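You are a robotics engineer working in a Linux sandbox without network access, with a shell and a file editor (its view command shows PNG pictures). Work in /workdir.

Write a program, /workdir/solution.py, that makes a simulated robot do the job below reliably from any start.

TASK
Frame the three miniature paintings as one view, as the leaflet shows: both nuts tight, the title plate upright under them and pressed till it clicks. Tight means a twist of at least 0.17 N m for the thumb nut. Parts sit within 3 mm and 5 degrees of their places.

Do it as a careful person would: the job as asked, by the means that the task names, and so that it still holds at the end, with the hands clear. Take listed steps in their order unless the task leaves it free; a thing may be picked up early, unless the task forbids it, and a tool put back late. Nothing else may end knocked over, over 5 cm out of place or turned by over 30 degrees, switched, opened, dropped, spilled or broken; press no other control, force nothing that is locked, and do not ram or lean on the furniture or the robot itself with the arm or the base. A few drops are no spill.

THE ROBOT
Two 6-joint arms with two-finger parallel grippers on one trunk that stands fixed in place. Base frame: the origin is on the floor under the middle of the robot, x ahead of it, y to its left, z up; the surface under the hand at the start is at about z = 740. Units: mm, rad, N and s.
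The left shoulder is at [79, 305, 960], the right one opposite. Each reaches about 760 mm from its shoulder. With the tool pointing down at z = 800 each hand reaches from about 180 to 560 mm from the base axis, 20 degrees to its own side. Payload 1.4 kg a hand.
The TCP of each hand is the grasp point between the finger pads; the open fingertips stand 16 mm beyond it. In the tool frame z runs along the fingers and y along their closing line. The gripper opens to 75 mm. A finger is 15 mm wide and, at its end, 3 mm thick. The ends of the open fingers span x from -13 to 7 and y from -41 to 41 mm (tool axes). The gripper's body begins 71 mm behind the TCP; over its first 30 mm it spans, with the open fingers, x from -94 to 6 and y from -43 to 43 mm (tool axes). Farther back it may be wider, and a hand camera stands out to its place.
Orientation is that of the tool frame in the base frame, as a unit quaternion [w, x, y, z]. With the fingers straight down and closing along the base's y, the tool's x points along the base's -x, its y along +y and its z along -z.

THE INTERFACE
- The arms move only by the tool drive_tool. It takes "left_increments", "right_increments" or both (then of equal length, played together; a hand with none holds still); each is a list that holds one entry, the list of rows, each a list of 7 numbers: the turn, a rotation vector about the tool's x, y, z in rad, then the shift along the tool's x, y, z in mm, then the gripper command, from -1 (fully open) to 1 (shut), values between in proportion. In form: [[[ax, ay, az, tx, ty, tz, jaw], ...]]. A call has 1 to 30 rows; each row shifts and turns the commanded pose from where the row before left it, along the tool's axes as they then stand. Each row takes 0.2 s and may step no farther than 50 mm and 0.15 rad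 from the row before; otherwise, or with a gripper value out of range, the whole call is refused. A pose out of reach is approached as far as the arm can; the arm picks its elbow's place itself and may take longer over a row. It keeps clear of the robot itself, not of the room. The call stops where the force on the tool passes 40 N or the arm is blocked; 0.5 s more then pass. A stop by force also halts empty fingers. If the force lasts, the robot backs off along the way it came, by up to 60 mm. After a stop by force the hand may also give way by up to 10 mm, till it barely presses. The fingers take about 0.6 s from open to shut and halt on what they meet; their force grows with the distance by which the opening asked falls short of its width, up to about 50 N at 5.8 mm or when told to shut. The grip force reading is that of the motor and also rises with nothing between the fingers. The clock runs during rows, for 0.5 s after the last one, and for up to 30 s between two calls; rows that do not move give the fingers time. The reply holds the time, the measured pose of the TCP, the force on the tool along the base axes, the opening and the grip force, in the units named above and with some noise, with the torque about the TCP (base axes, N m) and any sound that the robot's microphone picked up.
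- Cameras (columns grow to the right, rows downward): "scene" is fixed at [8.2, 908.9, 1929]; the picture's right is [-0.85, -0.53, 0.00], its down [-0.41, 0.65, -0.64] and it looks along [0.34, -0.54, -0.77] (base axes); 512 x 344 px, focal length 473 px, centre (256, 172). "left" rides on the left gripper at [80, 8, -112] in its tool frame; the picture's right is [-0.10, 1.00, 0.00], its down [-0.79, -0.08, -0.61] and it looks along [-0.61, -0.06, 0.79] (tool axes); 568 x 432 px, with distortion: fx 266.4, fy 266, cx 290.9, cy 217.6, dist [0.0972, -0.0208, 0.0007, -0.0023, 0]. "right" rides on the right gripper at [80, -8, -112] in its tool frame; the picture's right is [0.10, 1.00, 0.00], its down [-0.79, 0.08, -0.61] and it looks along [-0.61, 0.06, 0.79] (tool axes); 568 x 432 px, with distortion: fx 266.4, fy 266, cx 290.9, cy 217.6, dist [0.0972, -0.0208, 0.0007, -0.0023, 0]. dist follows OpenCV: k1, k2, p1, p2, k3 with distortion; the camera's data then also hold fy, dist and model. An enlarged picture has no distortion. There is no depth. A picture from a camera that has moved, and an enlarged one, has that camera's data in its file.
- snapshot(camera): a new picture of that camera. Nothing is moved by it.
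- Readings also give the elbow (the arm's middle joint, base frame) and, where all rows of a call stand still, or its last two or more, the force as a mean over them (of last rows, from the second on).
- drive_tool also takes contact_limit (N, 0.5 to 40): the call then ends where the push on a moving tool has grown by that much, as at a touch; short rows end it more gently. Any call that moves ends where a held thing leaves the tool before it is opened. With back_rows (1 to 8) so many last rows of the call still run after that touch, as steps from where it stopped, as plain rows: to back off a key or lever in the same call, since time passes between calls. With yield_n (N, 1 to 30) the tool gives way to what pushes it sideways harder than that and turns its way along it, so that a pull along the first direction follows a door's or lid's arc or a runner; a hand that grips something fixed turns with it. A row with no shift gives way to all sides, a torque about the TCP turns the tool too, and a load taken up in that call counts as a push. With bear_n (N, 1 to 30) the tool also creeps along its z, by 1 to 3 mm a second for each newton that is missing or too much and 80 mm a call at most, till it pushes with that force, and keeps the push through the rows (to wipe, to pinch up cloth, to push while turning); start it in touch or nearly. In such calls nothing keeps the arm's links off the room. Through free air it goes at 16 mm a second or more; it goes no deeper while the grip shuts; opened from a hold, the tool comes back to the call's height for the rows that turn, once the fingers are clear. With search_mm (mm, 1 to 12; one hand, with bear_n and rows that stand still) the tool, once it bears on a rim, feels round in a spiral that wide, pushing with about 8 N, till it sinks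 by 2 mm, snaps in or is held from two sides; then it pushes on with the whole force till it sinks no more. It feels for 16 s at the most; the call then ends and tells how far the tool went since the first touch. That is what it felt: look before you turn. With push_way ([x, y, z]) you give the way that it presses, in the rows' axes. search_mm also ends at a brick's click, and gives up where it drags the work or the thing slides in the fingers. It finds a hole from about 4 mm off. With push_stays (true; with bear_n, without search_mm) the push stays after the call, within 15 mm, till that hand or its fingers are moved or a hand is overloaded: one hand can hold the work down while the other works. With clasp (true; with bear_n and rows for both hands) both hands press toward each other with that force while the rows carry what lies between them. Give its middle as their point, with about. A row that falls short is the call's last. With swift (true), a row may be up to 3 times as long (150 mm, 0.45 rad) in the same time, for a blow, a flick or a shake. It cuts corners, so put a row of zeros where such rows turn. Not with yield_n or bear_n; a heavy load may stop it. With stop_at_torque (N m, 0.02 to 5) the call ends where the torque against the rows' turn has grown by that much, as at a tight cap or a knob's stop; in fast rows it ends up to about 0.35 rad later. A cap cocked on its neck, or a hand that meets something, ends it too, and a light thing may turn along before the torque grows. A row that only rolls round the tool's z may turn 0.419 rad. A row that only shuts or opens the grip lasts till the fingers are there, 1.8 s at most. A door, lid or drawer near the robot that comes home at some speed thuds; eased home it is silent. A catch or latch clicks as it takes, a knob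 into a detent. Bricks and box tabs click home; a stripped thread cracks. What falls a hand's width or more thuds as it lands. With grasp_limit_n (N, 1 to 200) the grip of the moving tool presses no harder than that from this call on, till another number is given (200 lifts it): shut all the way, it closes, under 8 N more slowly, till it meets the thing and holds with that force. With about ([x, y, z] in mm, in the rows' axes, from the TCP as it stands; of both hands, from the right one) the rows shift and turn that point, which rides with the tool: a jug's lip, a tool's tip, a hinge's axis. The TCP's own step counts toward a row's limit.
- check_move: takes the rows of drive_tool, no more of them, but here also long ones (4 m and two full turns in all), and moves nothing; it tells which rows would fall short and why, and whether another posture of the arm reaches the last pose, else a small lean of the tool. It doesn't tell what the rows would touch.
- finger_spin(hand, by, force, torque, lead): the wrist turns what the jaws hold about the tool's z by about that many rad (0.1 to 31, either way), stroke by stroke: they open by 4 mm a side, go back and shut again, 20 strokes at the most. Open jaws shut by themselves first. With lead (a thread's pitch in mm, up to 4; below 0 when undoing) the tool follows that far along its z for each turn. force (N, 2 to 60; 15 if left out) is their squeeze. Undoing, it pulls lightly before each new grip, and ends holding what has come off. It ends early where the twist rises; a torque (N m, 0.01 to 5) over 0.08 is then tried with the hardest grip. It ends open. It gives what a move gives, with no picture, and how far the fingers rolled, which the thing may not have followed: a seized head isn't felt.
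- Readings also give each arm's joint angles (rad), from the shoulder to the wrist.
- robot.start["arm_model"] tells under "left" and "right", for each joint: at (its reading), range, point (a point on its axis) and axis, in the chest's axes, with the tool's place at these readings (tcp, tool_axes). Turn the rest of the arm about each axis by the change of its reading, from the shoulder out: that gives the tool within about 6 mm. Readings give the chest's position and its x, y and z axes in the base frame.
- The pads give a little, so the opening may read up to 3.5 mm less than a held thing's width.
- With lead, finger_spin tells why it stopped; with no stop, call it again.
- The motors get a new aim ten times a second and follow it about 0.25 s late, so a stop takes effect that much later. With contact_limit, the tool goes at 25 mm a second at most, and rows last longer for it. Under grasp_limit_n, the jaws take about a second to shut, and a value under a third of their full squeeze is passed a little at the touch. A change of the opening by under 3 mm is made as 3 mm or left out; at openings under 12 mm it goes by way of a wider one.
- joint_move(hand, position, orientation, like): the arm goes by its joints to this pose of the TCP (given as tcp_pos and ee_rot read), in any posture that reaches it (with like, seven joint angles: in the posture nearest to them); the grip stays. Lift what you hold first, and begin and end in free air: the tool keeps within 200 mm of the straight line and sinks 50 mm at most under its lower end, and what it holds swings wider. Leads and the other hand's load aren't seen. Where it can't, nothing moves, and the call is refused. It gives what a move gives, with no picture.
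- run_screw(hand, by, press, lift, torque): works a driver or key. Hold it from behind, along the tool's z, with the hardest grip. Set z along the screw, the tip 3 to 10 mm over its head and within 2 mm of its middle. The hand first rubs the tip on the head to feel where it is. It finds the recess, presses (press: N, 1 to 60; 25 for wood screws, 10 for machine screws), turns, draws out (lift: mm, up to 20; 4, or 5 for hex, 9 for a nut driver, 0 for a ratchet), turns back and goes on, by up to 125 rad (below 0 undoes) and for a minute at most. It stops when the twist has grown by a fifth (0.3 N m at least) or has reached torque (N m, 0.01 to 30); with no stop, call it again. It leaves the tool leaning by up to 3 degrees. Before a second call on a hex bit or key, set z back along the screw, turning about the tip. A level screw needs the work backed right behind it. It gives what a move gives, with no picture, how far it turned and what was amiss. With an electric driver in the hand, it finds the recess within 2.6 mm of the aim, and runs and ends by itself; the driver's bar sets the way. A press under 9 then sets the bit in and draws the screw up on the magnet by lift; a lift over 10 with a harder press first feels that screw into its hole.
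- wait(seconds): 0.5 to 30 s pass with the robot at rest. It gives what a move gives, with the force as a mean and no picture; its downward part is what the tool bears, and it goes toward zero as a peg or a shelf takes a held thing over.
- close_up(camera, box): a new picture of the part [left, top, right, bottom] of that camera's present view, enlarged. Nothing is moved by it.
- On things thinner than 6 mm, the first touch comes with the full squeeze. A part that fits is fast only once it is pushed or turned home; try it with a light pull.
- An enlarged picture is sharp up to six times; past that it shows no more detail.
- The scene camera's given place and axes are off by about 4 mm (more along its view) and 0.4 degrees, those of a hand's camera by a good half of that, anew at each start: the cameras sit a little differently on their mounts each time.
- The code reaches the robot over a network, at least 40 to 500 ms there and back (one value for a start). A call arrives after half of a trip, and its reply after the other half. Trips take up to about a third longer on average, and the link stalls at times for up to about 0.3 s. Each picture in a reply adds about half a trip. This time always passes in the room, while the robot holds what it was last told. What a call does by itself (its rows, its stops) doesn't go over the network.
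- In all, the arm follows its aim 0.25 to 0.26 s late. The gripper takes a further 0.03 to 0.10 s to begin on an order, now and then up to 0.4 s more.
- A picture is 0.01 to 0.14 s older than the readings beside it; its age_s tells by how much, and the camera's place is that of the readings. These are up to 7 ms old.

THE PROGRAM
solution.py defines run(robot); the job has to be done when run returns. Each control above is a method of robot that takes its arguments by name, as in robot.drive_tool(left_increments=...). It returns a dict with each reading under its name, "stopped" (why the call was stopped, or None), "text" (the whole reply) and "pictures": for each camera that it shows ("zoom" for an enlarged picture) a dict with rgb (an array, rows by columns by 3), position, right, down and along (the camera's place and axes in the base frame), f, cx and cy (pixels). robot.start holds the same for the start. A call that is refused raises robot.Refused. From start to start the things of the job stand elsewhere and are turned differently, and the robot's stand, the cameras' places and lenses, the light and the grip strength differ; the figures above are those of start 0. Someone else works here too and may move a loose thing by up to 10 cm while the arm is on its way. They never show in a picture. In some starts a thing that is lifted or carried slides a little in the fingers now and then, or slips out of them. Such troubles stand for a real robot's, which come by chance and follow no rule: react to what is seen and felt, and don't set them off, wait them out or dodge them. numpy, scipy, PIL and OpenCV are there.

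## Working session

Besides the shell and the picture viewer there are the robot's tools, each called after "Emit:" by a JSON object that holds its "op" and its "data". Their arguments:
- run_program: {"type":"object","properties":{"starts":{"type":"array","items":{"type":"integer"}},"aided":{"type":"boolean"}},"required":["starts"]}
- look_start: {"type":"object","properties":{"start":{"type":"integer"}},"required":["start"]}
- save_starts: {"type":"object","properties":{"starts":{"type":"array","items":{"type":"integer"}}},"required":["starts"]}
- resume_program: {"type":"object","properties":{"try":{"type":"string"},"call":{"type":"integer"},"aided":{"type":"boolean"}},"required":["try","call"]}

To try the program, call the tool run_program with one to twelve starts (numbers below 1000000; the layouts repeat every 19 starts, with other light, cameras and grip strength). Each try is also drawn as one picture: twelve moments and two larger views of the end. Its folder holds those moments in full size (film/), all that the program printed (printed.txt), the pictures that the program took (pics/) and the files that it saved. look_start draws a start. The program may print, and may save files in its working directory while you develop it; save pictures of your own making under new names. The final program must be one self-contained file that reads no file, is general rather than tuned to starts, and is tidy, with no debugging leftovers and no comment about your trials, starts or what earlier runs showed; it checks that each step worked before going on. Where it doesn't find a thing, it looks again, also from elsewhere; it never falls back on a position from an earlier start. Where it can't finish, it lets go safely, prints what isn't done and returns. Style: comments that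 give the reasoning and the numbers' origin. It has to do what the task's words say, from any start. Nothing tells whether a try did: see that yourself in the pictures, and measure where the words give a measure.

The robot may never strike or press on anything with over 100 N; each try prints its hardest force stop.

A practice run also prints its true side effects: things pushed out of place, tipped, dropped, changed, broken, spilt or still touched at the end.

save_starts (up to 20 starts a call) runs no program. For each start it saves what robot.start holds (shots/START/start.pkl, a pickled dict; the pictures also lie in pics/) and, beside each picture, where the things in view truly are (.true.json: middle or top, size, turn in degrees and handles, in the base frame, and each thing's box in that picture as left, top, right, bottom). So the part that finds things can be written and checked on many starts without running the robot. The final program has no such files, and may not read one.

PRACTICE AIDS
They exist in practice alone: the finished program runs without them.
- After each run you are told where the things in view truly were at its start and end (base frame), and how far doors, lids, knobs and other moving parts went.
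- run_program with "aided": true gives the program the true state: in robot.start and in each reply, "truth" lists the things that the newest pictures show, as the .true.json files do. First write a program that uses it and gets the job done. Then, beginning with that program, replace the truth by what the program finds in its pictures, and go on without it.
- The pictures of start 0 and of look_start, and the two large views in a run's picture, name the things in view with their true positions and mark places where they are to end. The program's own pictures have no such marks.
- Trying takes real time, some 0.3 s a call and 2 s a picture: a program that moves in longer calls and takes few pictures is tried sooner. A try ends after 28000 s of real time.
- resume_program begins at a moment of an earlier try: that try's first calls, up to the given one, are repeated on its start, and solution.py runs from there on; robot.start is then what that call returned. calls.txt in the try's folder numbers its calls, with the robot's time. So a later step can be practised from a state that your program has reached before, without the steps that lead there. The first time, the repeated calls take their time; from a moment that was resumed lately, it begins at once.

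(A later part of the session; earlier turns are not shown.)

```bash
cd /workdir && sed -n 1400,1920p solution.py
```

```text
Move = namedtuple('Move', 'cost taking arm grasp to final', defaults=(np.inf, np.inf, None, None, None, False))


def plan(arms, thing, bodies, holder=None, wedged=False):
    """The next move for a thing: straight into the frame, or to a spot on the table from which
    an arm can take it there more easily. It has no arm if the thing cannot be gripped.
    A thing that an arm holds already is given such a spot."""
    best, first, last = Move(), [], []
    fallen = wedged or thing.grip is END_GRIP or tilt(thing.pose) > 0.4

    def taking(arm, G):
        return ease(arm, thing.pose @ G, thing.grip.open, bodies + [(thing.shape, thing.pose)]) + thing.grudge(arm, thing.pose @ G)

    for arm in arms:
        putting, G, goals = final_grasps(arm, thing, bodies)
        can = np.isfinite(putting)
        if can.any():
            putting, G, goals = putting[can] + thing.grudge(arm, goals[can] @ G[can]), G[can], goals[can]
            unlike = min(thing.grip.spins, len(G) // 16 + 1)  # many grasps differ only in the way round
            last += [(putting[k], arm, G[k]) for k in np.argsort(putting)[::unlike][:16]]
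            total = putting + taking(arm, G)
            k = total.argmin()
            if not holder and total[k] < best.cost:
                best = Move(total[k], total[k] - putting[k], arm, G[k], goals[k], True)
        if not holder and thing.grip is not PLATE_GRIP:  # the plate goes straight from its rest to its place
            G, cost = fallen_grasps(thing, wedged) if fallen else grasps(thing, False)
            cost += taking(arm, G)
            first += [(cost[k], arm, G[k]) for k in np.argsort(cost)[np.s_[:600] if fallen else np.s_[:120:4]] if np.isfinite(cost[k])]
    first = [(0, holder, holder.load[1])] if holder else first
    for wanted in np.unique(np.array([-1, 1]) * thing.grip.lays[0] * DEG):
        downs = [(cost, arm, G, *laying(thing, squared(thing, G), wanted)) for cost, arm, G in first]
        ups = [(cost, arm, tipped(thing, G, wanted) @ G) for cost, arm, G in last]
        ups = [up for up in ups if hand_clearance(shift(z=3) @ up[2], thing.grip.open, ()) > 0]
        best = stage(thing, [(cost + more, arm, G, lay) for cost, arm, G, more, lay in downs], ups, bodies, best)
    return best


def stage(thing, first, last, bodies, best):
    """The move to the spot that suits one of the first grasps and one of the last, if that beats `best`.
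    Both are lists of costs, arms and grasps; each of the first comes with the pose in which it sets the thing down."""
    first = sorted(first, key=lambda v: v[0])[:40]
    downs = [(cost, arm, lay @ squared(thing, G)) for cost, arm, G, lay in first]
    last = sorted(last, key=lambda v: v[0])[:24] or [(cost + 10, arm, G) for cost, arm, G in downs]
    detour = 2.5
    if not first or best.cost < first[0][0] + last[0][0] + detour + 0.5:
        return best
    x, y, angle = grid(np.arange(-480, 481, 30), np.arange(-290, 60, 25), np.arange(0, 2 * np.pi, np.pi / 9))
    spots = shift(x, y) @ turn(2, angle)
    gap = clearance(apply(spots, skin(thing.shape)), 0, bodies, table=False)
    spots, cost = spots[gap > 14], detour + np.exp((14 - gap[gap > 14]) / 10)
    cost += length(spots[:, :3, 3] - thing.pose[:3, 3]) / 2000
    legs = downs, last
    costs = [np.array([c + strain(arm, spots @ G) + thing.grudge(arm, spots @ G) for c, arm, G in options]) for options in legs]
    cost += costs[0].min(0) + costs[1].min(0)
    order = np.argsort(cost)
    order = order[cost[order] < best.cost][:3000]
    for some in np.split(order, range(300, len(order), 300)) if len(order) else ():
        for options, table in zip(legs, costs):
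            tools = spots[some] @ np.array([G for _, _, G in options])[table[:, some].argmin(0)]
            cost[some[hand_clearance(shift(z=3) @ tools, thing.grip.open + 6, bodies, table=False) < 0.3]] = np.inf
        k = some[cost[some].argmin()]
        if np.isfinite(cost[k]):
            *taking, lay = first[costs[0][:, k].argmin()]
            return Move(cost[k], *taking, spots[k] @ lay)
    return best


def hooks(thing, side, bearing):
    """Tool poses, in a thing's frame, with the shut fingertips just over its edge at this side
    (an angle) and the hand leaning toward `bearing`; and what each costs."""
    top = thing.shape.high[2]
    across = abs(np.sin(side)) > 0.5 or thing.shape is NUT
    half, spots = (thing.shape.high[1], thing.grip.spots) if across else (thing.shape.high[0], (0,))
    x, over, aside, lean, roll = grid(spots, (11, 8, 5), np.array([0, -20, 20]) * DEG, np.arange(20, 71, 5) * DEG,
                                      np.array([0, -40, 40, -60, 60, -75, 75, -90, 90, -105, 105]) * DEG)
    R = turn(2, bearing - side + aside) @ turn(1, -lean) @ turn(2, roll) @ DOWN
    edges = np.array([[(row[k], sign * row[4], row[0]) for k in (1, 2) for sign in (-1, 1)] for row in FINGER[:2]])
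    points = apply(R, np.linspace(*edges, 15).reshape(-1, 3))
    points -= np.take_along_axis(points, points[..., 2:].argmin(1)[:, None], 1)  # from the lowest corner on
    resting = np.where(points[..., 0] + over[:, None] < 0, top - points[..., 2], 3).max(1)
    R = shift(*-apply(R, edges[0].mean(0)).T) @ R
    corners = apply(R, edges[0])
    corner = np.take_along_axis(corners, corners[..., 2:].argmin(1)[:, None], 1)[:, 0]
    tools = turn(2, side) @ shift(half + over - corner[:, 0], x - corner[:, 1] / 2, resting - corner[:, 2]) @ R
    depth = top - resting
    cost = 6 / np.maximum(depth, 0.1) + (x / 60) ** 2 + (11 - over) / 6 + abs(aside)
    return tools[depth > 1], cost[depth > 1]


def plan_drag(arms, thing, bodies):
    """For a thing too far off to grip: how to hook it and where to draw it. The fingers' backs
    are no grippier than the table, so pressing on its top would not do."""
    best = Move()
    G, grasp_cost = grasps(thing, False)
    G, grasp_cost = G[grasp_cost < 1.5], grasp_cost[grasp_cost < 1.5]
    at_first = clearance(apply(thing.pose[None], skin(thing.shape)), 0, bodies, False)[0]
    for arm in arms:
        foot = apply(inv(thing.pose), arm.base[:3, 3])
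        bearing = np.arctan2(-foot[1], -foot[0])
        sides = bearing + np.array([0, -0.6, 0.6]) if thing.shape is NUT else np.arange(4) * np.pi / 2
        for side in sides[np.cos(sides - bearing) > 0.3]:
            tools, cost = hooks(thing, side, bearing)
            cost += ease(arm, thing.pose @ tools, 0, bodies + [(thing.shape, shift(z=-8) @ thing.pose)])
            if not np.isfinite(cost).any():
                continue
            # The plate's rest goes along, and may not end over 5 cm out of place.
            off, far = grid(np.arange(-30, 31, 15) * DEG, np.arange(30, 45 if thing.grip is PLATE_GRIP else 170, 12))
            way = heading(thing.pose) + side + off
            ends = shift(-far * np.cos(way), -far * np.sin(way)) @ thing.pose
            gap = np.minimum.accumulate(clearance(apply(ends, skin(thing.shape)), 0, bodies, False).reshape(5, -1), 1).ravel()
            then = np.array([min((grasp_cost + strain(a, end @ G)).min() for a in arms) for end in ends])
            then = np.minimum(then, length(ends[:, :2, 3] - arm.base[:2, 3]) / 40) + far / 100 + 2 * abs(off) + 2 * np.exp(-gap / 8)
            then[gap < min(at_first - 1, 5)] = np.inf
            for total, i, k in sorted((cost[i] + then[k], i, k) for i in np.argsort(cost)[:12] for k in np.argsort(then)[:12]):
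                if total >= best.cost:
                    break
                sweep = shift(*(np.linspace(0.1, 1, 10)[:, None] * (ends[k] - thing.pose)[:3, 3]).T) @ thing.pose @ tools[i]
                if np.isfinite(strain(arm, sweep)).all() and hand_clearance(sweep, 0, bodies).min() > 0:
                    best = Move(total, total, arm, tools[i], ends[k])
    return best


def detours(arm, tools):
    """Paths of joint readings along some tool poses. They rise, and draw in toward the arm's foot where
    they are farthest out; low ones come first, as a load may slip out. Last come ways round by chance."""
    tools = tools[[0] * 6 + list(range(len(tools))) + [-1] * 6]
    share = np.minimum(np.minimum(np.arange(len(tools)), np.arange(len(tools))[::-1]) / 6, 1)[:, None]
    inward = (arm.base[:3, 3] - tools[:, :3, 3]) * [1, 1, 0]
    out = length(inward)[:, None]

    def bent(lift, pull):
        away = lift * UP + np.maximum(pull + out - out.max(), 0) * unit(inward)
        return arm.joints(arm.within_reach(shift(*(share * away).T) @ tools))

    for lift, pull in sorted(itertools.product((0, 20, 45, 80, 130), (0, 40, 90, 150, 220)), key=lambda v: 2.5 * v[0] + v[1]):
        yield bent(lift, pull)
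    random = np.random.default_rng(len(arm.sightings))
    for _ in range(300):
        path = bent(*random.uniform(0, (130, 150)))
        stops = np.linspace(path[6], path[-7], 4)
        stops[1:3] = np.clip(stops[1:3] + random.normal(0, 0.3, (2, 6)), JOINT_LOW + 0.1, JOINT_HIGH - 0.1)
        yield np.vstack([path[:6], np.linspace(stops[:-1], stops[1:], 14, axis=1).reshape(-1, 6), path[-6:]])


def leeway(gaps, rise, wanted):
    """How much more than wanted a path keeps clear. At both ends it may be as near as it has to be, plus this rise."""
    return (gaps - np.minimum(np.minimum(gaps[0] + rise, gaps[-1] + rise[-1] - rise) - 2, wanted)).min()


def route(arm, goal, bodies, shunned=()):
    """Joint readings that lead to a tool pose clear of everything, with a level load kept level; or None.
    The load keeps 30 mm from the shunned bodies, too."""
    q = np.array([arm.q, arm.joints(goal)])
    frames = arm.tool_at(np.linspace(*q, int(abs(q[1] - q[0]).max() / 0.06) + 3))
    points, keep = hand_points(max(arm.opening, arm.jaw))
    grasp = np.eye(4)
    if arm.load:
        thing, grasp = arm.load
        extra = apply(inv(grasp), skin(thing.shape))
        points, keep = np.vstack([points, extra]), np.r_[keep, np.full(len(extra), 2.0)]
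        frames = frames @ inv(grasp)
        if tilt(frames[[0, -1]]).max() < 0.6:
            frames[1:-1, :3, :3] = turn(2, heading(frames[1:-1]))[:, :3, :3]
    frames[:, 2, 3] = np.linspace(frames[0, 2, 3], frames[-1, 2, 3], len(frames))
    best, best_path = -6, None
    for number, path in enumerate(detours(arm, frames @ grasp)):
        if best >= 0 or (number > 25 and best > -3):
            break
        path[[0, -1]] = q
        places = apply(arm.tool_at(path), points)
        way = np.r_[0, np.cumsum(length(np.diff(places, axis=0)).max(1))]
        spare = leeway(clearance(places, keep, bodies), way / 8, 12)
        if shunned:
            spare = min(spare, leeway(clearance(places[:, -len(extra):], 0, shunned, table=False), way / 3, 30))
        if spare > best and abs(np.diff(path, axis=0)).max() < 0.6:
            best, best_path = spare, path
    return best_path


def vantage(arm, points, bodies, rolls=(0, -45, 45, -90, 90), unlike=()):
    """The tool pose from which the arm's camera sees these points best, and at a good angle to
    some other views; or None."""
    middle = points.mean(0)
    out = middle - arm.base[:3, 3]
    lean, roll, row, far = grid(np.arange(-20, 51, 10) * DEG, np.array(rolls) * DEG, (-0.45, -0.25, 0), (150, 190, 240, 300, 380))
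    R = turn(2, np.arctan2(out[1], out[0])) @ turn(1, -lean) @ turn(2, roll) @ DOWN
    seen = apply(R @ arm.camera_in_tool() @ shift(0, row * far, far), (0, 0, 0))
    tools = shift(*(middle - seen).T) @ R
    cameras = tools @ arm.camera_in_tool()
    ray = cameras[:, None, :3, 3] - points
    shown = arm.lens.shows(arm.lens.pixels(apply(inv(cameras), points)))
    worth = (shown * np.sqrt(np.maximum(ray[..., 2], 0)) / length(ray)).mean(1) * shown.mean(1) ** 2
    for view in unlike:
        worth *= np.minimum(length(np.cross(unit(ray.mean(1)), unit(view.pose[:3, 3] - middle))), 0.8) ** 2
    worth *= (arm.room(tools) > 10) & (hand_clearance(tools, 75, bodies) > 20)
    return tools[worth.argmax()] if worth.max() > 0 else None


# ---------------------------------------------------------------------------------------------
# The bench: what is known of it, how the arms get about on it and how they look at it.

class Setback(Exception):
    """A step did not come out as meant; it may be tried again."""


# Survey poses, from an arm's foot: bearing (degrees, outward), distance, height, lean (degrees).
# At that height the hand passes over the parts, and at that distance it stays short of the leaflet.
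PARK = (55, 240, 20, -5)
SURVEY = [(40, 420, 0, 22), (8, 420, 0, 22), (-25, 420, 0, 22), (-55, 400, 0, 15), (-50, 250, 20, -5), (0, 250, 20, -5)]
SECOND_SURVEY = [(60, 400, 0, 15), (25, 340, 20, 25), (-10, 440, 0, 30), (-40, 440, 0, 30), (-70, 340, 20, 15), (-25, 280, 20, 5)]


class Bench:
    def __init__(self, robot):
        self.arms = [Arm(robot, name) for name in ('left', 'right')]
        self.things = all_things()
        self.leaflet = self.rest = None  # their poses; the rest counts on its own once the plate is off it
        self.setbacks, self.trouble = 0, None  # how many there were, and the last one until it is put right

    def bodies(self, *but):
        """All that is known to stand or lie on the table, but for these things."""
        fixed = [(shape, T) for shape, T in ((BOARD, HERE), (LEAFLET, self.leaflet), (REST, self.rest)) if T is not None]
        return fixed + [(t.shape, t.pose) for t in self.things.values() if t.pose is not None and t not in but]

    def obstacles(self, *but):
        arm = self.arms[0]
        return self.bodies(*but) + [(SHELF, arm.base @ inv(arm.foot))]

    # ----- getting about

    @staticmethod
    def station(arm, bearing, distance, height, lean):
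        return arm.base @ turn(2, bearing * DEG * arm.outward) @ shift(distance, 0, height) @ turn(1, -lean * DEG) @ DOWN

    def park(self, arm):
        if not arm.parked:
            self.go(arm, self.station(arm, *PARK))
            arm.parked = True

    def go(self, arm, goal, jaw=None):
        arm.jaw = arm.jaw if jaw is None else jaw
        bodies = self.obstacles(*(arm.load or ())[:1])
        # The plate is too flat to be got out of those gaps again, so it is carried round the frame's front.
        path = route(arm, goal, bodies, [(WELL, HERE)]) if arm.load and arm.load[0].grip in PLATE_GRIPS else None
        path = route(arm, goal, bodies) if path is None else path
        if path is None:
            raise Setback('no free way for the %s arm' % arm.name)
        arm.bias = np.zeros(6)
        trouble = arm.follow(path, 32 if arm.load else 46, rest=1)
        if trouble:
            raise Setback('the %s arm was stopped: %s' % (arm.name, trouble))

    def travel(self, arm, goal, jaw=None):
        """One arm works at a time; the other waits out of its way."""
        self.park(self.arms[arm is self.arms[0]])
        self.go(arm, goal, jaw)

    # ----- the first look round

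    def sweep(self, arm, stations):
        """Pictures from these stations. After each setback they lie a little elsewhere, and so does the glare."""
        views = []
< truncated lines 263-268 >
...lf, arm, view, wide):
        """Fits the board in a view and lets the arm's model learn from it."""
        tool, others = arm.tool_at(arm.place(view).q), self.bodies()[1:]
        zoom = view.f / arm.lens.f
        starts = search(view, BOARD, HERE, planar(24, 3, np.arange(-6, 7, 2) * DEG), blur=3 * zoom) if wide else [HERE]
        reaches = np.geomspace(20 * zoom, 3, 5).round()
        fit = max((refine([view], BOARD, HERE, [15] * 3 + [0.07] * 3, others, tool, start, reaches) for start in starts),
                  key=lambda f: f.support, default=Fit(HERE))
        if fit.score > 0.35 and fit.support > 40:
            arm.learn(view, fit, tool)

    def find_board(self, arm, views):
        """Sets the arm's frame by the board."""
        table, stand, errors = TableMap([arm.place(v) for v in views], (50, 0), (550, 300), 8), arm.stand, arm.errors.copy()
        for score, T in table.match(table.share('card', 'wood'), table.share('table'), (342, 170), np.arange(-24, 25, 4) * DEG, 3):
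            arm.stand, arm.errors, arm.sightings = inv(T) @ stand, errors.copy(), []
            for view in best_views([arm.place(v) for v in views], BOARD, HERE, 5):
                self.sight_board(arm, view, len(arm.sightings) < 2)
            if len(arm.sightings) >= 2 and np.sort(arm.misfit)[1] < 5:
                return True
        arm.stand, arm.errors, arm.sightings = stand, errors, []
        return False

    def board_views(self, arm):
        """Close views of the board. With the hand rolled far both ways, they tell the wrist's errors apart."""
        near_end = np.clip(arm.base[0, 3] / 2, -90, 90)
        points = np.stack(grid(near_end + np.arange(-90, 91, 30), np.arange(-80, 81, 40), [BOARD_TOP]), -1)
        for rolls in (-70, -90), (-20, 0, 20), (70, 90):
            pose = vantage(arm, points, self.obstacles(), rolls)
            if pose is not None:
                self.travel(arm, arm.within_reach(shift(z=max((90 if arm.sightings else 120) - pose[2, 3], 0)) @ pose))
                yield arm.close_up(points, 1.5)

    def survey(self):
        """Finds the board with each hand's camera, then the leaflet, then the parts."""
        views, self.things, self.leaflet = {}, all_things(), None
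        for arm in self.arms:
            arm.forget()
        for arm in self.arms:
            views[arm] = self.sweep(arm, SURVEY)
            arm.table_green = np.median([table_chroma(view)[0] for view in views[arm]])
            if not arm.fit_fingers(arm.close_up(apply(arm.pose, np.concatenate(finger_hulls(75)[::3])), masked=False)):
                arm.fit_fingers(arm.view(views[arm][1].picture, masked=False))
            self.park(arm)
        found = [arm for arm in self.arms if self.find_board(arm, views[arm])]
        for arm in self.arms:
            if not found:
                views[arm] += self.sweep(arm, SECOND_SURVEY)
                found = [arm] * self.find_board(arm, views[arm])
        if not found:
            raise Setback('the board was not found')
        for arm in self.arms:
            if arm not in found:
                arm.stand = found[0].base @ inv(found[0].foot) @ arm.foot
        self.leaflet = find_leaflet([arm.place(v) for arm in found for v in views[arm]])
        if self.leaflet is None:
            raise Setback('the leaflet was not found')
        for arm in self.arms[::-1]:
            for view in self.board_views(arm):
                views[arm].append(view)
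                if arm in found:
                    self.sight_board(arm, view, True)
            if arm not in found and not self.find_board(arm, views[arm]):
                raise Setback('the %s camera did not find the board' % arm.name)
        views = [arm.place(v) for arm in self.arms for v in views[arm]]
        self.leaflet = refine(views, LEAFLET, self.leaflet, [6, 6, 0.3, 0.003, 0.003, 0.02], gap=12).pose
        if self.find_parts(views) < 0.45:
            self.find_parts(views + [view for arm in self.arms for view in self.sweep(arm, SECOND_SURVEY)])
        for kind in 'rail', 'nut':  # of two like parts, the one lying more to the left goes to the left
            left, right = self.things['left ' + kind], self.things['right ' + kind]
            if left.pose is not None and right.pose is not None and left.pose[0, 3] > right.pose[0, 3]:
                left.pose, right.pose = right.pose, left.pose

    # ----- finding the parts

    def find_parts(self, views):
        """Looks for all parts in a map made from these views. Returns the lowest of their scores."""
        for view in views:
            view.hide([apply(inv(view.arm.place(view).pose) @ self.leaflet, LEAFLET.solids[0].points)], 2)
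        table, scores, things = TableMap(views), [], list(self.things.values())
        for thing in things:
            thing.pose = None
        # In the sun the yellow painting and the plate's rest look alike, so the surer of the two chooses first.
        things[2:4] = sorted(things[2:4], key=lambda thing: -locate(thing, views, table, self.bodies()).score)
        # Once the others are accounted for, one whose colours do not show is looked for by its shape alone.
        for by_colour, thing in itertools.product((True, False), things):
            if thing.pose is not None:
                continue
            fit = locate(thing, views, table, self.bodies(), by_colour)
            scores.append(fit.score)
            if fit.score > 0.35:
                # Lettering cannot be read from afar; until it is, the plate is taken to face the robot.
                up = fit.pose[0, 0] if thing.grip is PLATE_GRIP else uprightness(views, thing, fit.pose)
                thing.pose = fit.pose @ HALF_TURN if up < 0 else fit.pose
        self.sort_long_rails(things, views)
        return min(scores)

    def sort_long_rails(self, sought, views):
        """The long rails differ by the label alone, so one may have been taken for the other."""
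        rails = plain, marked = self.things['plain rail'], self.things['marked rail']
        fresh = [rail in sought and rail.pose is not None for rail in rails]
        contrast = [label_contrast(views, rail.pose) if new else np.nan for rail, new in zip(rails, fresh)]
        if np.isfinite(contrast).all():
            if contrast[0] > contrast[1]:
                plain.pose, marked.pose = marked.pose, plain.pose
        elif not plain.placed and (contrast[0] > 0.33 or contrast[1] < 0.17):
            plain.pose, marked.pose = marked.pose if fresh[1] else None, plain.pose if fresh[0] else None

    def nearest_arm(self, place):
        return min(self.arms, key=lambda arm: length(arm.base[:2, 3] - place[:2]))

    def look_round(self, around):
        """Pictures of a place, one by one, then sets of pictures of the whole table."""
        arm, last = self.nearest_arm(around), []
        points = np.stack(grid(*[c + np.arange(-120, 121, 40) for c in around[:2]], [10]), -1)
        for rolls in (0, -45, 45), (-90, -45), (45, 90):
            pose = vantage(arm, points, self.obstacles(), rolls, last)
            if pose is not None:
                self.travel(arm, pose, 75)
                last = [arm.snapshot()]
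                yield last, (330, 330)
        for stations, arm in itertools.product((SURVEY, SECOND_SURVEY), (arm, self.arms[arm is self.arms[0]])):
            yield self.sweep(arm, stations), np.add((720, 470), abs(around[:2]))

    def examine(self, thing, T, eye):
        """Looks closely, from two sides, at what an eye saw at T. Returns the thing's fit there, and the views."""
        arm, others, views = self.nearest_arm(T[:3, 3]), self.bodies(thing), []
        pose = laid(thing.shape, shift(z=12) @ T @ shift(*-thing.shape.centre), others, eye)
        points = np.concatenate([apply(shift(*d) @ pose, skin(thing.shape)) for d in 16 * np.vstack([np.eye(3), -np.eye(3)[:2]])])
        for _ in range(2):
            tool = vantage(arm, points, self.obstacles(thing) + [(thing.shape, shift(z=15) @ pose)], unlike=views)
            if tool is not None:
                self.travel(arm, tool, 75)
                views.append(arm.close_up(points))
        fit = how_it_lies(thing, views, T, eye, others)
        return fit, views

    def seek(self, thing, around):
        """Looks for a thing that is not where it was thought, and sees how it lies."""
        thing.pose, thing.last_seen, thing.just_found = None, around, True
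        if thing.grip in PLATE_GRIPS:  # from near by, its brass shows better than its pale rest
            thing.grip, thing.size, thing.colours = END_GRIP if thing.shape is PLATE else PLATE_GRIP, (48, 14), ('brass',)
        best, witnesses, tried = Fit(None), [], []
        for number, (views, reach) in enumerate(self.look_round(around)):
            # A find counts by its colours and by its edges, each 0.7 if all is well. In poor light neither is.
            good, enough = 0.5, max(0.5 - 0.04 * number, 0.3)
            for score, T in likely_places(thing, views, self.bodies(), around, reach)[:3]:
                promising = best.score < good and np.sqrt(0.7 * score) > max(enough, 1.2 * best.score)
                if promising and all(length((T - other)[:2, 3]) > 15 for other in tried):
                    tried.append(T)
                    eye = min((view.pose[:3, 3] for view in views), key=lambda eye: length(eye - T[:3, 3]))
                    fit, close = self.examine(thing, T, eye)
                    fit.score = np.sqrt(fit.score * score)
                    if fit.score > best.score:
                        best, witnesses = fit, close
            if best.score >= enough:
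                thing.pose = best.pose
                if tilt(thing.pose) < 0.4:
                    self.sort_long_rails([thing], witnesses)
                if thing.pose is not None:
                    return
                best = Fit(None)
        raise Setback('the %s was not found' % thing.name)

    def look(self, arm, thing, slack):
        """Fits a thing, which should be near the fingers, in a close picture."""
        spots = apply(thing.pose, skin(thing.shape))
        spots = spots[length(spots - apply(arm.pose, (0, 0, 30))) < 130]
        if not len(spots):
            return Fit(thing.pose), None
        view = arm.close_up(np.concatenate([spots + d for d in np.vstack([np.eye(3)[:2], -np.eye(3)[:2]]) * (slack + 2)]))
        fit = fit_near(view, thing.shape, thing.pose, self.bodies(thing), slack, [8, 8, 3, 0.01, 0.01, 0.15], level_frame(thing.pose))
        if fit.outlines:
            # One picture tells little of distance: bright rims blur, which puts things 0.8 mm too low on
            # average and 3 mm in harsh light. So most of a small difference in height is not believed.
            middle = fit.outlines[0].points.mean(0)
            off = apply(fit.pose, middle)[2] - apply(thing.pose, middle)[2] + 0.8
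            fit.pose = slid(fit.pose, view.pose[:3, 3], apply(fit.pose, middle), 0.8 - np.clip(0.7 * off, -2.5, 2.5))
        return fit, view


# ---------------------------------------------------------------------------------------------
# The job.

CARRY = STUD_TOP + 14  # the height of a load's underside on its way: over the studs, and no more
IN_HAND = np.array([3, 3, 0.8, 0.02, 0.03, 0.12])  # how far a load may be off in the pads' plane, across it, and in turn
# The twist to be read on a tight nut: 0.17 N m is asked, friction reads as 0.1, and the reading scatters by 0.06.
TIGHT = 0.4


class Job(Bench):

    # ----- moving a thing over the table

    def approach(self, arm, thing, grasp, opening):
        """Hovers over a thing and takes its pose anew. False if it does not lie as was thought."""
        lowest = apply(thing.pose @ grasp, hand_points(opening)[0])[:, 2].min()
        height = apply(thing.pose, thing.shape.corners)[:, 2].max() + 22 - lowest
        thing.failures.append((arm, thing.pose @ grasp))  # until the hand has got there
        self.travel(arm, arm.within_reach(shift(z=height) @ thing.pose @ grasp), opening)
        fit, view = self.look(arm, thing, 9)
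        fresh, thing.just_found = thing.just_found, False
        if fit.score > 0.2 or not fresh:  # else this is a poor place to look from
            thing.failures.pop()
        # Not all of a long rail is in view, so one that has been moved at all may have been moved far.
        moved = thing.grip is LONG_GRIP and length(((fit.pose - thing.pose) @ grasp @ PAD)[:2, 3]) > 5
        if fit.score <= (0.2 if fresh else 0.3) or (moved and not fresh):
            self.seek(thing, thing.pose[:3, 3])
            return False
        inverted = uprightness([view], thing, fit.pose) < -0.1
        thing.pose = fit.pose @ HALF_TURN if inverted else fit.pose
        return not inverted

    def drag(self, thing, move):
        arm, way = move.arm, (move.to - thing.pose)[:3, 3]
        if not self.approach(arm, thing, move.grasp, 0):
            return
        hook = thing.pose @ move.grasp
        arm.arrive(shift(z=14) @ hook, (2, 4), tries=3)
        # The arm gives 6 mm to the newton out there. A shallow hook needs 3 N to hold, a deep one less.
        depth = apply(thing.pose, thing.shape.high)[2] - apply(hook, hand_points(0)[0])[:, 2].min()
        hook = shift(z=-np.clip(26 - 1.5 * depth, 10, 22)) @ hook
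        arm.glide(hook, shift(*(way + 8 * unit(way))) @ hook, speed=8)
        arm.glide(shift(z=70) @ arm.target, speed=25)
        self.seek(thing, thing.pose[:3, 3] + way)

    @staticmethod
    def holds(arm):
        """The pads give, so the opening reads up to 3.5 mm less than the width.
        A rail is 2 mm narrower on its side, and 8 mm wider over its corners."""
        return arm.load is not None and arm.jaw < 1 and -6 < arm.opening - arm.load[0].grip.width < 8

    def check_hold(self, arm):
        if not self.holds(arm):
            raise Setback('the %s slipped out' % arm.load[0].name)

    def pick(self, thing, move):
        """Takes a thing up. False if it does not lie as was thought."""
        arm = move.arm
        if not self.approach(arm, thing, move.grasp, thing.grip.open):
            return False
        pose = shift(z=-0.7 * min(thing.misses, 3)) @ thing.pose @ move.grasp
        square = squared(thing, move.grasp)
        arm.arrive(shift(*thing.shape.high[2] * way_up(thing.pose @ square)) @ pose, (1.8, 2), tries=3)
        arm.glide(pose, speed=6)
        aside, up = arm.miss(pose, [PAD[:3, 3]])
        height = 1.0 if thing.grip in PLATE_GRIPS else 1.6  # the plate is but 4 mm thick
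        if abs(up[0]) > height or aside > 3:
            arm.arrive(pose, (2.5, height))
        arm.grip(0, grasp_limit_n=200)
        # The fingers centre the thing and square it; along and up, it sits as the hand came to rest.
        off = apply(inv(thing.pose) @ arm.pose @ PAD, (0, 0, 0)) - apply(move.grasp @ PAD, (0, 0, 0))
        slanted = shift(*(off - square[:3, 1] * (off @ square[:3, 1]))) @ move.grasp
        arm.taken = squared(thing, slanted), slanted
```

```bash
cd /workdir && sed -n 1920,2447p solution.py
```

```text
        arm.taken = squared(thing, slanted), slanted
        arm.load = thing, arm.taken[0]
        if not self.holds(arm):
            arm.load = None
            thing.misses += 1
            thing.failures.append((arm, pose))
            if thing.misses % 2 == 0:  # it may not lie as it seems; the plate may have been knocked off its rest
                if thing.shape is PLATE_ON_REST and thing.misses > 2:
                    thing.shape, self.rest = PLATE, thing.pose
                thing.pose, thing.last_seen = None, thing.pose[:3, 3]
            raise Setback('the fingers missed the %s' % thing.name)
        thing.misses = 0
        if thing.shape is PLATE_ON_REST:
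            thing.shape, self.rest = PLATE, thing.pose
        under = apply(thing.pose, thing.shape.points)[:, 2].min()
        arm.glide(shift(z=25) @ pose, arm.within_reach(shift(z=max(CARRY - under, 30)) @ pose), speed=20)
        self.check_hold(arm)
        self.inspect(arm)
        return True

    def carry(self, arm, pose):
        thing, grasp = arm.load
        thing.failures.append((arm, pose @ grasp))  # until the hand has got there
        self.travel(arm, arm.within_reach(pose @ grasp))
        thing.failures.pop()
        self.check_hold(arm)

    def release(self, arm, rise):
        thing, grasp = arm.load
        thing.pose, arm.load = arm.pose @ inv(grasp), None
        if abs(arm.pose[2, 1]) > 0.5:  # the hand lies on its side, and draws its lower finger out from under the thing
            arm.grip(arm.opening + 8)
            arm.glide(shift(*30 * way_up(arm.pose)) @ arm.pose, speed=5)
        else:
            arm.grip(thing.grip.open)
        arm.glide(shift(z=20) @ arm.pose, arm.within_reach(shift(z=rise) @ arm.pose), speed=15)

    def set_down(self, arm, pose):
        """Sets the load on the table. One that is left to fall over has to be looked at anew."""
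        thing, grasp = arm.load
        self.carry(arm, shift(z=45) @ pose)
        arm.arrive(shift(z=10) @ pose @ grasp, (3, 3), tries=2)
        arm.glide(shift(z=-4) @ pose @ grasp, speed=5)
        arm.relax()
        self.check_hold(arm)
        self.release(arm, 45)
        thing.last_seen = thing.pose[:3, 3]
        steady = abs(tilt(pose) - thing.grip.lays[0] * DEG) < DEG
        thing.pose = shift(z=pose[2, 3] - thing.pose[2, 3]) @ level_frame(thing.pose) @ inv(level_frame(pose)) @ pose if steady else None

    def set_aside(self, arm):
        """Lays the load on the table, where it can be looked at and taken anew."""
        thing, grasp = arm.load
        thing.pose = arm.pose @ inv(grasp)
        move = plan(self.arms, thing, self.obstacles(thing), arm)
        if move.arm is None:
            raise Setback('no room to lay the %s down' % thing.name)
        self.set_down(arm, move.to)

    def options(self, thing, *without):
        """The best move by gripping a thing, the best by dragging it, and the lesser of their costs."""
        bodies = self.obstacles(thing, *without)
        move = plan(self.arms, thing, bodies)
        # Drawing the plate near would take its rest along, so that is the last resort.
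        awkward = move.taking > (1e9 if thing.grip is PLATE_GRIP else 3.5) and abs(thing.pose[2, 3]) + tilt(thing.pose) < 1e-6
        pull = plan_drag(self.arms, thing, bodies) if awkward else Move()
        return move, pull, min(move.taking, pull.cost)

    def make_room(self, thing, effort):
        """Moves a loose part away, if without it a thing would be much easier to get. True if there is one."""
        points = apply(thing.pose[None], skin(thing.shape))
        for other in self.things.values():
            loose = other is not thing and other.pose is not None and not other.placed and other.shape is not PLATE_ON_REST
            if loose and clearance(points, 30, [(other.shape, other.pose)], table=False)[0] < 30:
                other.pose = levelled(other.pose)
                move = plan(self.arms, other, self.obstacles(other))
                if move.taking < effort and self.options(thing, other)[2] < effort - 2:
                    if self.pick(other, move):
                        self.set_aside(move.arm)
                    return True
        return False

    def bring(self, arm, goal):
        """Carries the load over its place. Returns the pose in which to put it in, as it lies in the fingers."""
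        thing, grasp = arm.load
        if thing.shape is not NUT:
            cost, goals = endings(arm, thing, grasp[None], self.obstacles(thing))
            goal = goals[0] if np.isfinite(cost[0]) else goal
        if arm.room(goal @ grasp) < 0 and thing.grip is not PLATE_GRIP:
            raise Setback('the %s lies badly in the fingers' % thing.name)
        sag = 25 if thing.grip is LONG_GRIP else 14  # the arm comes to rest low, and a long rail's far end lower still
        self.carry(arm, shift(z=max(thing.grip.entry + sag, CARRY - 12 - goal[2, 3])) @ goal)
        return goal

    def fetch(self, thing):
        """Gets a thing into a hand that can put it in, over its place. Returns the arm and the pose to put it in."""
        for arm in filter(self.holds, self.arms):  # left from a setback
            held = arm.load[0]
            if held.grip is PLATE_GRIP:  # it would topple if it were set down
                return arm, self.bring(arm, thing.goal)
            self.set_aside(arm)
            self.seek(held, held.last_seen)
        for _ in range(12):
            if thing.pose is None:
                self.seek(thing, thing.last_seen)
            thing.pose = levelled(thing.pose)
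            move, pull, effort = self.options(thing)
            if effort > 5 and self.make_room(thing, effort):
                continue
            if move.arm is None and pull.arm is None:
                move = plan(self.arms, thing, self.obstacles(thing), wedged=True)
            if pull.cost < move.taking:
                self.drag(thing, pull)
            elif move.arm is None:
                around, thing.pose = thing.pose[:3, 3], None
                thing.last_seen = around
                raise Setback('the %s cannot be gripped where it lies' % thing.name)
            elif self.pick(thing, move):
                if move.final:
                    return move.arm, self.bring(move.arm, move.to)
                self.set_down(move.arm, move.to)
        raise Setback('the %s could not be brought within reach' % thing.name)

    # ----- seeing where the load is

    def sight(self, arm):
        """A picture whose camera is placed by the frame as far as it is built."""
        view, placed = arm.snapshot(), [t for t in self.things.values() if t.placed]
        if arm.load:
            arm.load[0].pose = arm.pose @ inv(arm.load[1])
        frame = Shape(BOARD.solids + [Solid(apply(t.pose, s.points), s.paint) for t in placed for s in t.shape.solids])
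        fits = [refine([view], frame, HERE, [2.5] * 3 + [0.01] * 3, self.bodies(*placed)[1:], arm.pose, reaches=reaches, gap=5)
                for reaches in ((9, 6, 4, 3), (4, 3))]
        # The arm's model is good to a few mm, so a fit that is far from it has taken one edge for another.
        moved = [length(((fit.pose - HERE) @ arm.pose)[:3, 3]) for fit in fits]
        fit, moved = max(zip(fits, moved), key=lambda v: v[0].support * np.exp(-(v[1] / 12) ** 2))
        if fit.score > 0.3 and fit.support > 25 and moved < 7:
            arm.learn(view, fit, arm.pose)
            view.pose = inv(fit.pose) @ view.pose
        view.tool = view.pose @ inv(arm.camera_in_tool())
        return view

    def inspect(self, arm):
        """Sees how the load lies in the fingers: as it was taken, or else as it has slid since."""
        thing, grasp = arm.load
        spots = apply(inv(grasp), skin(thing.shape))
        spots = spots[length(spots) < 100]
        view = arm.close_up(apply(arm.pose, np.vstack([spots + 6, spots - 6])))
        tool, others, small = arm.pose, self.bodies(thing), thing.grip in SMALL
        pivot = tool @ PAD @ turn(0, np.pi / 2)
        # A small part shows too little to tell its tilt, but the pads have squared it.
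        # Held by its ends, the plate shows only parallel edges, which tell even less.
        spin = 0.02 if thing.grip is END_GRIP else 0.3
        guesses = [(arm.taken[0], 4, IN_HAND * ([1, 1, 0.5, 0.3, 0.3, spin] if small else 1))]
        canted = abs(arm.taken[0] - arm.taken[1])[:3, :3].max() > 0.05
        guesses += [(arm.taken[1], 4, 3 * IN_HAND)] * int(canted) + [(grasp, 4, 3 * IN_HAND), (grasp, 14, 3 * IN_HAND)]
        fit, chosen = Fit(None), 0
        for k, (guess, slack, spread) in enumerate(guesses):
            other = fit_near(view, thing.shape, tool @ inv(guess), others, slack, spread, pivot)
            if other.support > (1.25 if small else 1.1) * fit.support:
                fit, chosen = other, k
            if fit.score > 0.7 and k >= canted:
                break
        if fit.score < 0.2:
            raise Setback('the %s was not seen in the fingers' % thing.name)
        if thing.grip in PLATE_GRIPS and chosen == 0 and tilt(fit.pose) < 0.4:  # its distance is better known than seen
            seen, known = (apply(T, 20 * UP) for T in (fit.pose, tool @ inv(arm.taken[0])))
            fit.pose = slid(fit.pose, view.pose[:3, 3], seen, (known - seen)[2])
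        arm.load = thing, inv(fit.pose) @ tool

    def measure(self, arm, goal):
        """Returns the pose, as the arm reckons it, at which the tool would have the load at its goal."""
        self.check_hold(arm)
        self.inspect(arm)
        view = self.sight(arm)
        return arm.pose @ inv(view.tool) @ goal @ arm.load[1]

    def gauge(self, arm, goal):
        """Stands the plate on the rail, beside its holes. Its height is then known, and with that how deep
        it lies in the fingers; the camera looks aslant, so an error in that is one sideways, too."""
        plate = arm.load[0]
        stand = shift(7 * np.sign(arm.base[0, 3]), 0, plate.grip.entry) @ goal
        tool = self.measure(arm, stand)
        arm.arrive(shift(z=6) @ tool, (2, 3), tries=2)
        arm.glide(shift(z=-3) @ tool, speed=3)
        arm.push(shift(z=arm.height(tool)) @ tool, 2)
        self.check_hold(arm)
        self.inspect(arm)
        view = self.sight(arm)
        seen = view.tool @ inv(arm.load[1])
        rise = np.clip((apply(stand, 10 * UP) - apply(seen, 10 * UP))[2], -4, 4)
        grasp = inv(slid(seen, view.pose[:3, 3], apply(seen, 20 * UP), rise)) @ view.tool
        arm.load, arm.taken = (plate, grasp), (grasp, grasp)
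        below = 16 - apply(grasp, np.concatenate(finger_hulls(arm.opening)[:2]))[:, 2].min()
        arm.relax()
        if below > 3:  # the fingertips would meet the rail before the pins are half in
            self.release(arm, 40)
            raise Setback('the plate lay too deep in the fingers')
        arm.glide(shift(z=10) @ tool, speed=8)

    # ----- putting a thing in its place

    @staticmethod
    def guides(arm):
        """The points of the load that meet its guides, in the tool's frame."""
        return apply(inv(arm.load[1]), [(x, 0, 0) for x in arm.load[0].grip.guides])

    def line_up(self, arm, goal):
        """Brings the load to just over what guides it. Returns the tool's pose for the seat."""
        grip = arm.load[0].grip
        over, near = shift(z=grip.entry + 3), 1.3 if grip is PAINTING_GRIP else 0.9
        for look in range(4):
            seat = self.measure(arm, goal)
            aside, up = arm.miss(over @ seat, self.guides(arm))
            if look and aside < near + 0.25 * look and abs(up).max() < 3:
                break
            arm.arrive(over @ seat, (near, 1.8), self.guides(arm), 3)
        if arm.miss(over @ seat, self.guides(arm))[0] > 8:
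            arm.load[0].failures.append((arm, seat))
            raise Setback('the %s cannot be brought over its place' % arm.load[0].name)
        return seat

    @staticmethod
    def sink(arm, seat):
        """Lets the load down in steps, feeling for the way where it sticks. Returns the height that is left."""
        entry = arm.load[0].grip.entry
        reached = entry + 3
        while reached > 2.5:
            before, level = reached, max(reached - 9, 0)
            arm.glide(shift(z=level) @ seat, speed=3)
            reached = arm.height(seat)
            if reached > level + 2:  # once on its guides it cannot stray, so it is swayed harder
                arm.push(shift(z=reached - 1) @ seat, 2.5, sway=4 if reached > entry - 4 else 8)
                reached = arm.height(seat)
            if reached > before - 3:
                return reached
        arm.push(seat, 3)
        return arm.height(seat)

    @staticmethod
    def caught(arm):
        """Whether the load stays behind on a pull of 2.5 N, up and aside, which is too light to lift the board."""
        start = arm.pose
        arm.glide(shift(*12 * (UP + unit((arm.base - start)[:3, 3] * [1, 1, 0]))) @ start, speed=6)
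        way = length(apply(arm.pose, PAD[:3, 3]) - apply(start, PAD[:3, 3]))
        arm.glide(start, speed=6)
        return way < 8

    def lower(self, arm, goal):
        """Lowers the load onto its guides and down to its seat. Returns the height that is left."""
        thing = arm.load[0]
        entry, each = thing.grip.entry, 3 if thing.grip in SMALL else 1
        # A long rail that is held tipped binds on its dowels; it slides home once it is let go.
        enough = entry - 7 if thing.grip is LONG_GRIP and tilt(goal) > 5 * DEG else min(entry / 2, 5)
        stale, nudge = True, np.zeros(3)
        for attempt in range(4 * each):
            if stale or attempt % each == 0:
                if thing.grip in PLATE_GRIPS:
                    self.gauge(arm, goal)
                seat = self.line_up(arm, goal)
            # The place may have been seen wrong, so further tries are spread round it.
            aim = shift(*nudge + turn(2, GOLDEN_ANGLE * attempt)[:3, 0] * min(0.9 * attempt ** 0.5, 3)) @ seat
            if attempt:
                arm.arrive(shift(z=entry + 3) @ aim, (1, 1.8), self.guides(arm), 2)
            felt = self.sink(arm, aim)
            arm.relax()
            self.check_hold(arm)
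            stale = felt < enough + 2
            if stale:
                seen = self.measure(arm, goal)
                aside, ends = arm.miss(seen, self.guides(arm))
                # It may also have slid down beside its guides. A picture alone may be 3 mm off, and at times more.
                left = (felt + arm.height(seen)) / 2
                if left + max(aside - 3, 0) / 2 < enough and np.ptp(ends) < 15:
                    return left
                if thing.shape is NUT and self.caught(arm):  # by its thread it would draw the board out of its cradle
                    return left
            if thing.shape is NUT and felt > enough:
                # It stands on the stud, where the hand gives by 1 mm. The camera looks aslant, so a nut that
                # was seen too low was also seen too far from it, and one seen too high too near.
                nudge = unit((arm.pose @ arm.mount - arm.pose)[:3, 3] * [1, 1, 0]) * np.clip(felt - entry + 1, -2.5, 2.5)
            arm.glide(shift(z=entry + 6) @ aim, speed=8)
        thing.failures.append((arm, seat))
        raise Setback('the %s would not go on' % thing.name)

    def seated(self, arm, thing, rise=0.0):
        """Looks whether a thing that was let go lies in its place: that must explain the pictures about as well
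        as any pose near it. If not, it is given the pose that does, or none."""
        goal, grip, views = shift(z=rise) @ thing.goal, thing.grip, []
        ends = np.array([(x, 0, 0) for x in grip.guides], float)
        for look in range(2):
            thing.pose, thing.last_seen = goal, goal[:3, 3]
            views.append(self.sight(arm))
            others, spin = self.bodies(thing), 1 / max(grip.guides[-1], 30)
            flat = refine(views, thing.shape, goal, [1.5, 1.5, 0.3, 0.003, 0.003, spin], others, reaches=(8, 5, 3))
            loose = [4, 4, 8, 0.1, 0.1, 4 * spin]
            starts = [flat.pose, shift(z=grip.entry) @ goal, fit_near(views[-1], thing.shape, goal, others, 10, loose).pose]
            starts += [goal @ shift(z=grip.entry / 2) @ turn(1, k * grip.entry * spin / 2) for k in (-1, 1)]
            free = max((refine(views, thing.shape, goal, loose, others, start=s, reaches=(8, 5, 3)) for s in starts),
                       key=lambda f: f.support)
            share = flat.support / max(free.support, 1e-9)
            off, free_off = (length(apply(fit.pose, ends) - apply(goal, ends)).max() for fit in (flat, free))
            # One picture cannot tell a thing that is too high from one that is too near, and a long rail fills two.
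            if look or (share > 0.9 and flat.score > 0.45 and off < grip.play - 0.6 and grip is not LONG_GRIP):
                break
            points = apply(goal, skin(thing.shape))
            far = length(points - arm.pose[:3, 3])
            pose = vantage(arm, points[far >= np.median(far)] if grip is LONG_GRIP else points, self.obstacles(), unlike=views)
            if pose is None:
                break
            self.travel(arm, pose, 75)
        if uprightness(views, thing, flat.pose) < -0.25:
            thing.pose = None
            return False
        if (share > 0.8 or free_off < 3.5) and flat.score > 0.25 and off < grip.play:
            return True
        thing.pose = shift(z=max(goal[2, 3] - free.pose[2, 3], 0)) @ free.pose if free.score > 0.3 else None
        return False

    def dropped_in(self, thing):
        """Looks whether a thing that was lost over its place lies there."""
        if thing.pose is not None or length((thing.last_seen - thing.goal[:3, 3])[:2]) > 30:
            return False
        arm, around = self.nearest_arm(thing.goal[:3, 3]), thing.last_seen
        pose = vantage(arm, apply(thing.goal, skin(thing.shape)), self.obstacles())
        if pose is not None:
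            self.travel(arm, pose, 75)
            if self.seated(arm, thing):
                return True
        thing.pose, thing.last_seen = None, around
        return False

    def put_in(self, thing):
        if not self.dropped_in(thing):
            arm, goal = self.fetch(thing)
            self.lower(arm, goal)
            self.release(arm, 40)
            if not self.seated(arm, thing):
                thing.pose = None
                raise Setback('the %s does not lie right' % thing.name)
        thing.placed = True

    # ----- the nuts

    @staticmethod
    def twist_on(arm):
        """The clockwise twist on the hand (N m): the mean of the reading and of the roll joint's wind-up."""
        wound = (arm.q - inverse(inv(arm.foot) @ arm.aim)[0])[5] * STIFFNESS[5]
        return (arm.reply[arm.name + '_moment'][2] + wound) / 2

    def tighten(self, arm, axis, grasp, angle, limit):
        """Turns on in steps of 3 degrees, each some 0.05 N m. Returns the greatest twist."""
        arm.grip(0, grasp_limit_n=200)
        twists = [0.0]
        for angle in np.arange(angle + 3 * DEG, limit, 3 * DEG)[:12]:
            arm.steer(axis @ turn(2, -angle) @ grasp)
            twists.append(self.twist_on(arm))
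            if twists[-1] > TIGHT or (len(twists) > 4 and twists[-1] < TIGHT / 2):
                break
        return max(twists)

    def stroke(self, arm, nut, axis, grasp, span):
        """Turns the nut in the fingers clockwise. True once it is tight."""
        angles = np.linspace(0, span, int(span / 0.25) + 2)[1:]
        stopped = arm.steer(axis @ turn(2, -angles) @ grasp, swift=True, stop_at_torque=0.12)
        angle = wrap(-heading(inv(axis) @ arm.pose @ inv(grasp)) - span / 2) + span / 2
        if not 20 < arm.opening < 27:
            raise Setback('the fingers came off the %s' % nut.name)
        nut.turned += angle
        twist_reached = self.tighten(arm, axis, grasp, angle, span + 4 * DEG) if stopped or self.twist_on(arm) > TIGHT / 2 else 0
        # A weak grip slips on the nut short of that. Several readings that come near it are as sure as one that is over.
        nut.strained += twist_reached > 0.8 * TIGHT
        return twist_reached > TIGHT or nut.strained > 4

    def run_down(self, arm, nut):
        """Screws a nut on its stud down, stroke by stroke, until it is tight."""
        _, grasp, start, span = strokes(arm, nut, self.obstacles(nut))[0]
        over, first = shift(z=22), start @ grasp
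        for _ in range(int(2 * np.pi * (THREAD / PITCH + 4) / span) + 3):
            # The hand goes back above the nut: it wanders by 5 mm on the way, and could catch on the rail.
            arm.grip(nut.grip.open)
            angle = wrap(-heading(inv(start) @ arm.pose @ inv(grasp)) - span / 2) + span / 2
            back = over @ start @ turn(2, -np.linspace(angle, 0, int(abs(angle) / 0.33) + 2)) @ grasp
            arm.steer(np.concatenate([back[:1], back, shift(z=np.array([22, 14, 8, 4, 0])) @ first]), swift=True)
            aside, up = arm.miss(first, [PAD[:3, 3]])
            if aside > 2.5 or abs(up[0]) > 2.5:
                arm.arrive(first, (2, 2))
            arm.grip(0, grasp_limit_n=35)
            if self.stroke(arm, nut, shift(z=-2) @ start, grasp, span):
                return
        raise Setback('the %s does not get tight' % nut.name)

    def start_thread(self, nut):
        """Sets a nut on its stud and gives it a first turn before letting go. Returns the arm."""
        arm, goal = self.fetch(nut)
        if self.lower(arm, goal) < -3.7:  # half way between where the thread stops it and where the rail does
            raise Setback('the %s slid past its thread, so it is upside down' % nut.name)
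        span = min(strokes(arm, nut, self.obstacles(nut)), key=lambda way: abs(way[1][2, 0] - arm.taken[0][2, 0]))[3]
        arm.grip(0, grasp_limit_n=35)
        nut.pose, nut.turned, nut.strained, arm.load = nut.goal, 0.0, 0, None
        self.stroke(arm, nut, shift(z=-5) @ goal, inv(goal) @ arm.pose, span)
        return arm

    def return_to(self, nut):
        """Goes back to a nut that was set on its stud. Returns the arm.
        Lifting one that is on would lift the board, so it is taken anew only if it is seen elsewhere."""
        arm = min(self.arms, key=lambda a: (strokes(a, nut, self.obstacles(nut)) + [[np.inf]])[0][0])
        _, grasp, start, _ = strokes(arm, nut, self.obstacles(nut))[0]
        over = arm.within_reach(shift(z=35) @ start @ grasp)
        self.travel(arm, over, nut.grip.open)
        if not self.seated(arm, nut, max(THREAD - PITCH * nut.turned / (2 * np.pi), 0)):
            if nut.pose is None:
                self.seek(nut, nut.last_seen)
            if length((nut.pose - nut.goal)[:2, 3]) > 8:
                nut.turned = None
                return self.start_thread(nut)
        nut.pose = nut.goal
        self.travel(arm, over, nut.grip.open)
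        return arm

    def screw_on(self, nut):
        arm = self.start_thread(nut) if nut.turned is None else self.return_to(nut)
        self.run_down(arm, nut)
        arm.relax()
        arm.grip(nut.grip.open)
        arm.glide(shift(z=20) @ arm.pose, arm.within_reach(shift(z=40) @ arm.pose), speed=15)
        if not self.seated(arm, nut):
            raise Setback('the %s does not lie right' % nut.name)
        nut.placed = True

    # ----- the plate

    def press(self, plate):
        """Presses the plate home with the shut fingertips, harder each time, till it is heard to snap."""
        plate.grip = PLATE_GRIP
        G, cost = grasps(plate, True)
        tips = np.array([(x, 0, 16) for x in FINGER[0][1:3]])
        ends = apply(G, tips)
        # A leaning hand touches with one corner of its tips; that goes on the plate's middle,
        # which stands 1.3 mm proud until it has snapped.
        share = np.clip(0.5 + (ends[:, 0, 2] - ends[:, 1, 2]) / 3, 0, 1)[:, None]
        points = tips[0] + share * (tips[1] - tips[0])
        tools = plate.goal @ shift(*(21.3 * UP - ends[:, 0] - share * (ends[:, 1] - ends[:, 0])).T) @ G
        costs = np.array([cost + ease(arm, tools, 0, self.obstacles(plate)) + plate.grudge(arm, tools) for arm in self.arms])
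        side, k = np.unravel_index(costs.argmin(), costs.shape)
        arm, tool, point = self.arms[side], tools[k], points[k]
        plate.failures.append((arm, tool))  # a second try is made in another way
        self.travel(arm, arm.within_reach(shift(z=25) @ tool), 0)
        self.sight(arm)
        arm.arrive(shift(z=5) @ tool, (1.2, 2), [point])
        arm.glide(shift(z=-3) @ tool, speed=3)
        heard = False
        for force_n in 5, 10, 14, 18, 22, 26, 30:
            aside, up = arm.miss(tool, [point])
            # If it stands this high under a light push, its pins are not in their holes.
            if aside > 5 or (force_n == 10 and up[0] > 2.5) or arm.push(shift(z=up[0]) @ tool, force_n, point):
                break
            if heard:  # that was one more, in case only one pin had gone home
                break
            heard = arm.heard_snap
        arm.relax()
        arm.glide(shift(z=20) @ arm.pose, arm.within_reach(shift(z=45) @ arm.pose), speed=15)
        arm.grip(plate.grip.open + 20)
        return arm

    def fit_plate(self, plate):
        if not plate.placed:
            for arm in self.arms:
                arm.heard_snap = False
            self.put_in(plate)
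        arm = self.press(plate)
        if not any(a.heard_snap for a in self.arms):
            plate.placed = self.seated(arm, plate)
            plate.pose = plate.goal if plate.placed else None
            raise Setback('the plate did not click in')

    # ----- the whole

    def recover(self):
        """Takes the hands up from what they touch. A load that is still held stays in the fingers."""
        for arm in self.arms:
            if not arm.parked:
                arm.relax()
                if arm.load and not self.holds(arm):
                    (thing, grasp), arm.load = arm.load, None
                    thing.pose, thing.last_seen = None, (arm.pose @ inv(grasp))[:3, 3]
                if not arm.load:
                    arm.grip(min(arm.opening + 12, 75))
                arm.glide(arm.within_reach(shift(z=max(CARRY + 25 - arm.pose[2, 3], 5)) @ arm.pose))

    def persist(self, step, *things):
        """Does a step, with new tries after a setback. Returns what stood in its way at last, or None."""
        for _ in range(7):
            try:
                if self.trouble:
                    self.recover()
                self.trouble = None
                return step(*things)
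            except Exception as setback:  # a refused call, or a fit that breaks down on an odd picture, is one too
                print('Setback: %s.' % setback)
                self.trouble = setback
                self.setbacks += 1
        return self.trouble

    def withdraw(self):
        """Lays down whatever is still held, and takes both hands away."""
        for arm in filter(self.holds, self.arms):
            self.set_aside(arm)
        for arm in self.arms:
            self.park(arm)

    def steps(self):
        """The leaflet's steps, in its order."""
        names = 'yellow painting', 'blue painting', 'green painting', 'plain rail', 'marked rail', 'left rail', 'right rail'
        return [(self.put_in, name) for name in names] + [(self.screw_on, 'left nut'), (self.screw_on, 'right nut'), (self.fit_plate, 'plate')]


def run(robot):
    job = Job(robot)
    to_do = job.steps()
    trouble = job.persist(job.survey)
    while to_do and not trouble:
        step, name = to_do[0]
        trouble = job.persist(step, job.things[name])
        to_do = to_do if trouble else to_do[1:]
    if job.persist(job.withdraw):
        print('The hands could not be taken clear.')
    print('Not done: %s (%s).' % (', '.join(name for _, name in to_do), trouble) if to_do else 'Done.')
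```

```bash
cd /workdir && head -8 src/a_math.py && grep -n "#dev" src/*.py | wc -l && awk '{ if (length($0) > 130) print FILENAME": "FNR": "length($0) }' src/*.py | head -40
```

```text
import itertools
import re
from collections import namedtuple

import cv2
import numpy as np
from scipy.spatial import ConvexHull
from scipy.spatial.transform import Rotation
46
src/d_shapes.py: 75: 131
src/e_arm.py: 242: 137
src/g_things.py: 71: 131
src/g_things.py: 210: 134
src/g_things.py: 259: 133
src/h_plan.py: 188: 131
src/h_plan.py: 204: 135
src/h_plan.py: 288: 132
src/i_bench.py: 86: 131
src/i_bench.py: 250: 134
src/j_job.py: 123: 137
src/j_job.py: 183: 132
src/j_job.py: 215: 134
src/j_job.py: 244: 134
src/j_job.py: 392: 192
src/j_job.py: 613: 143
```

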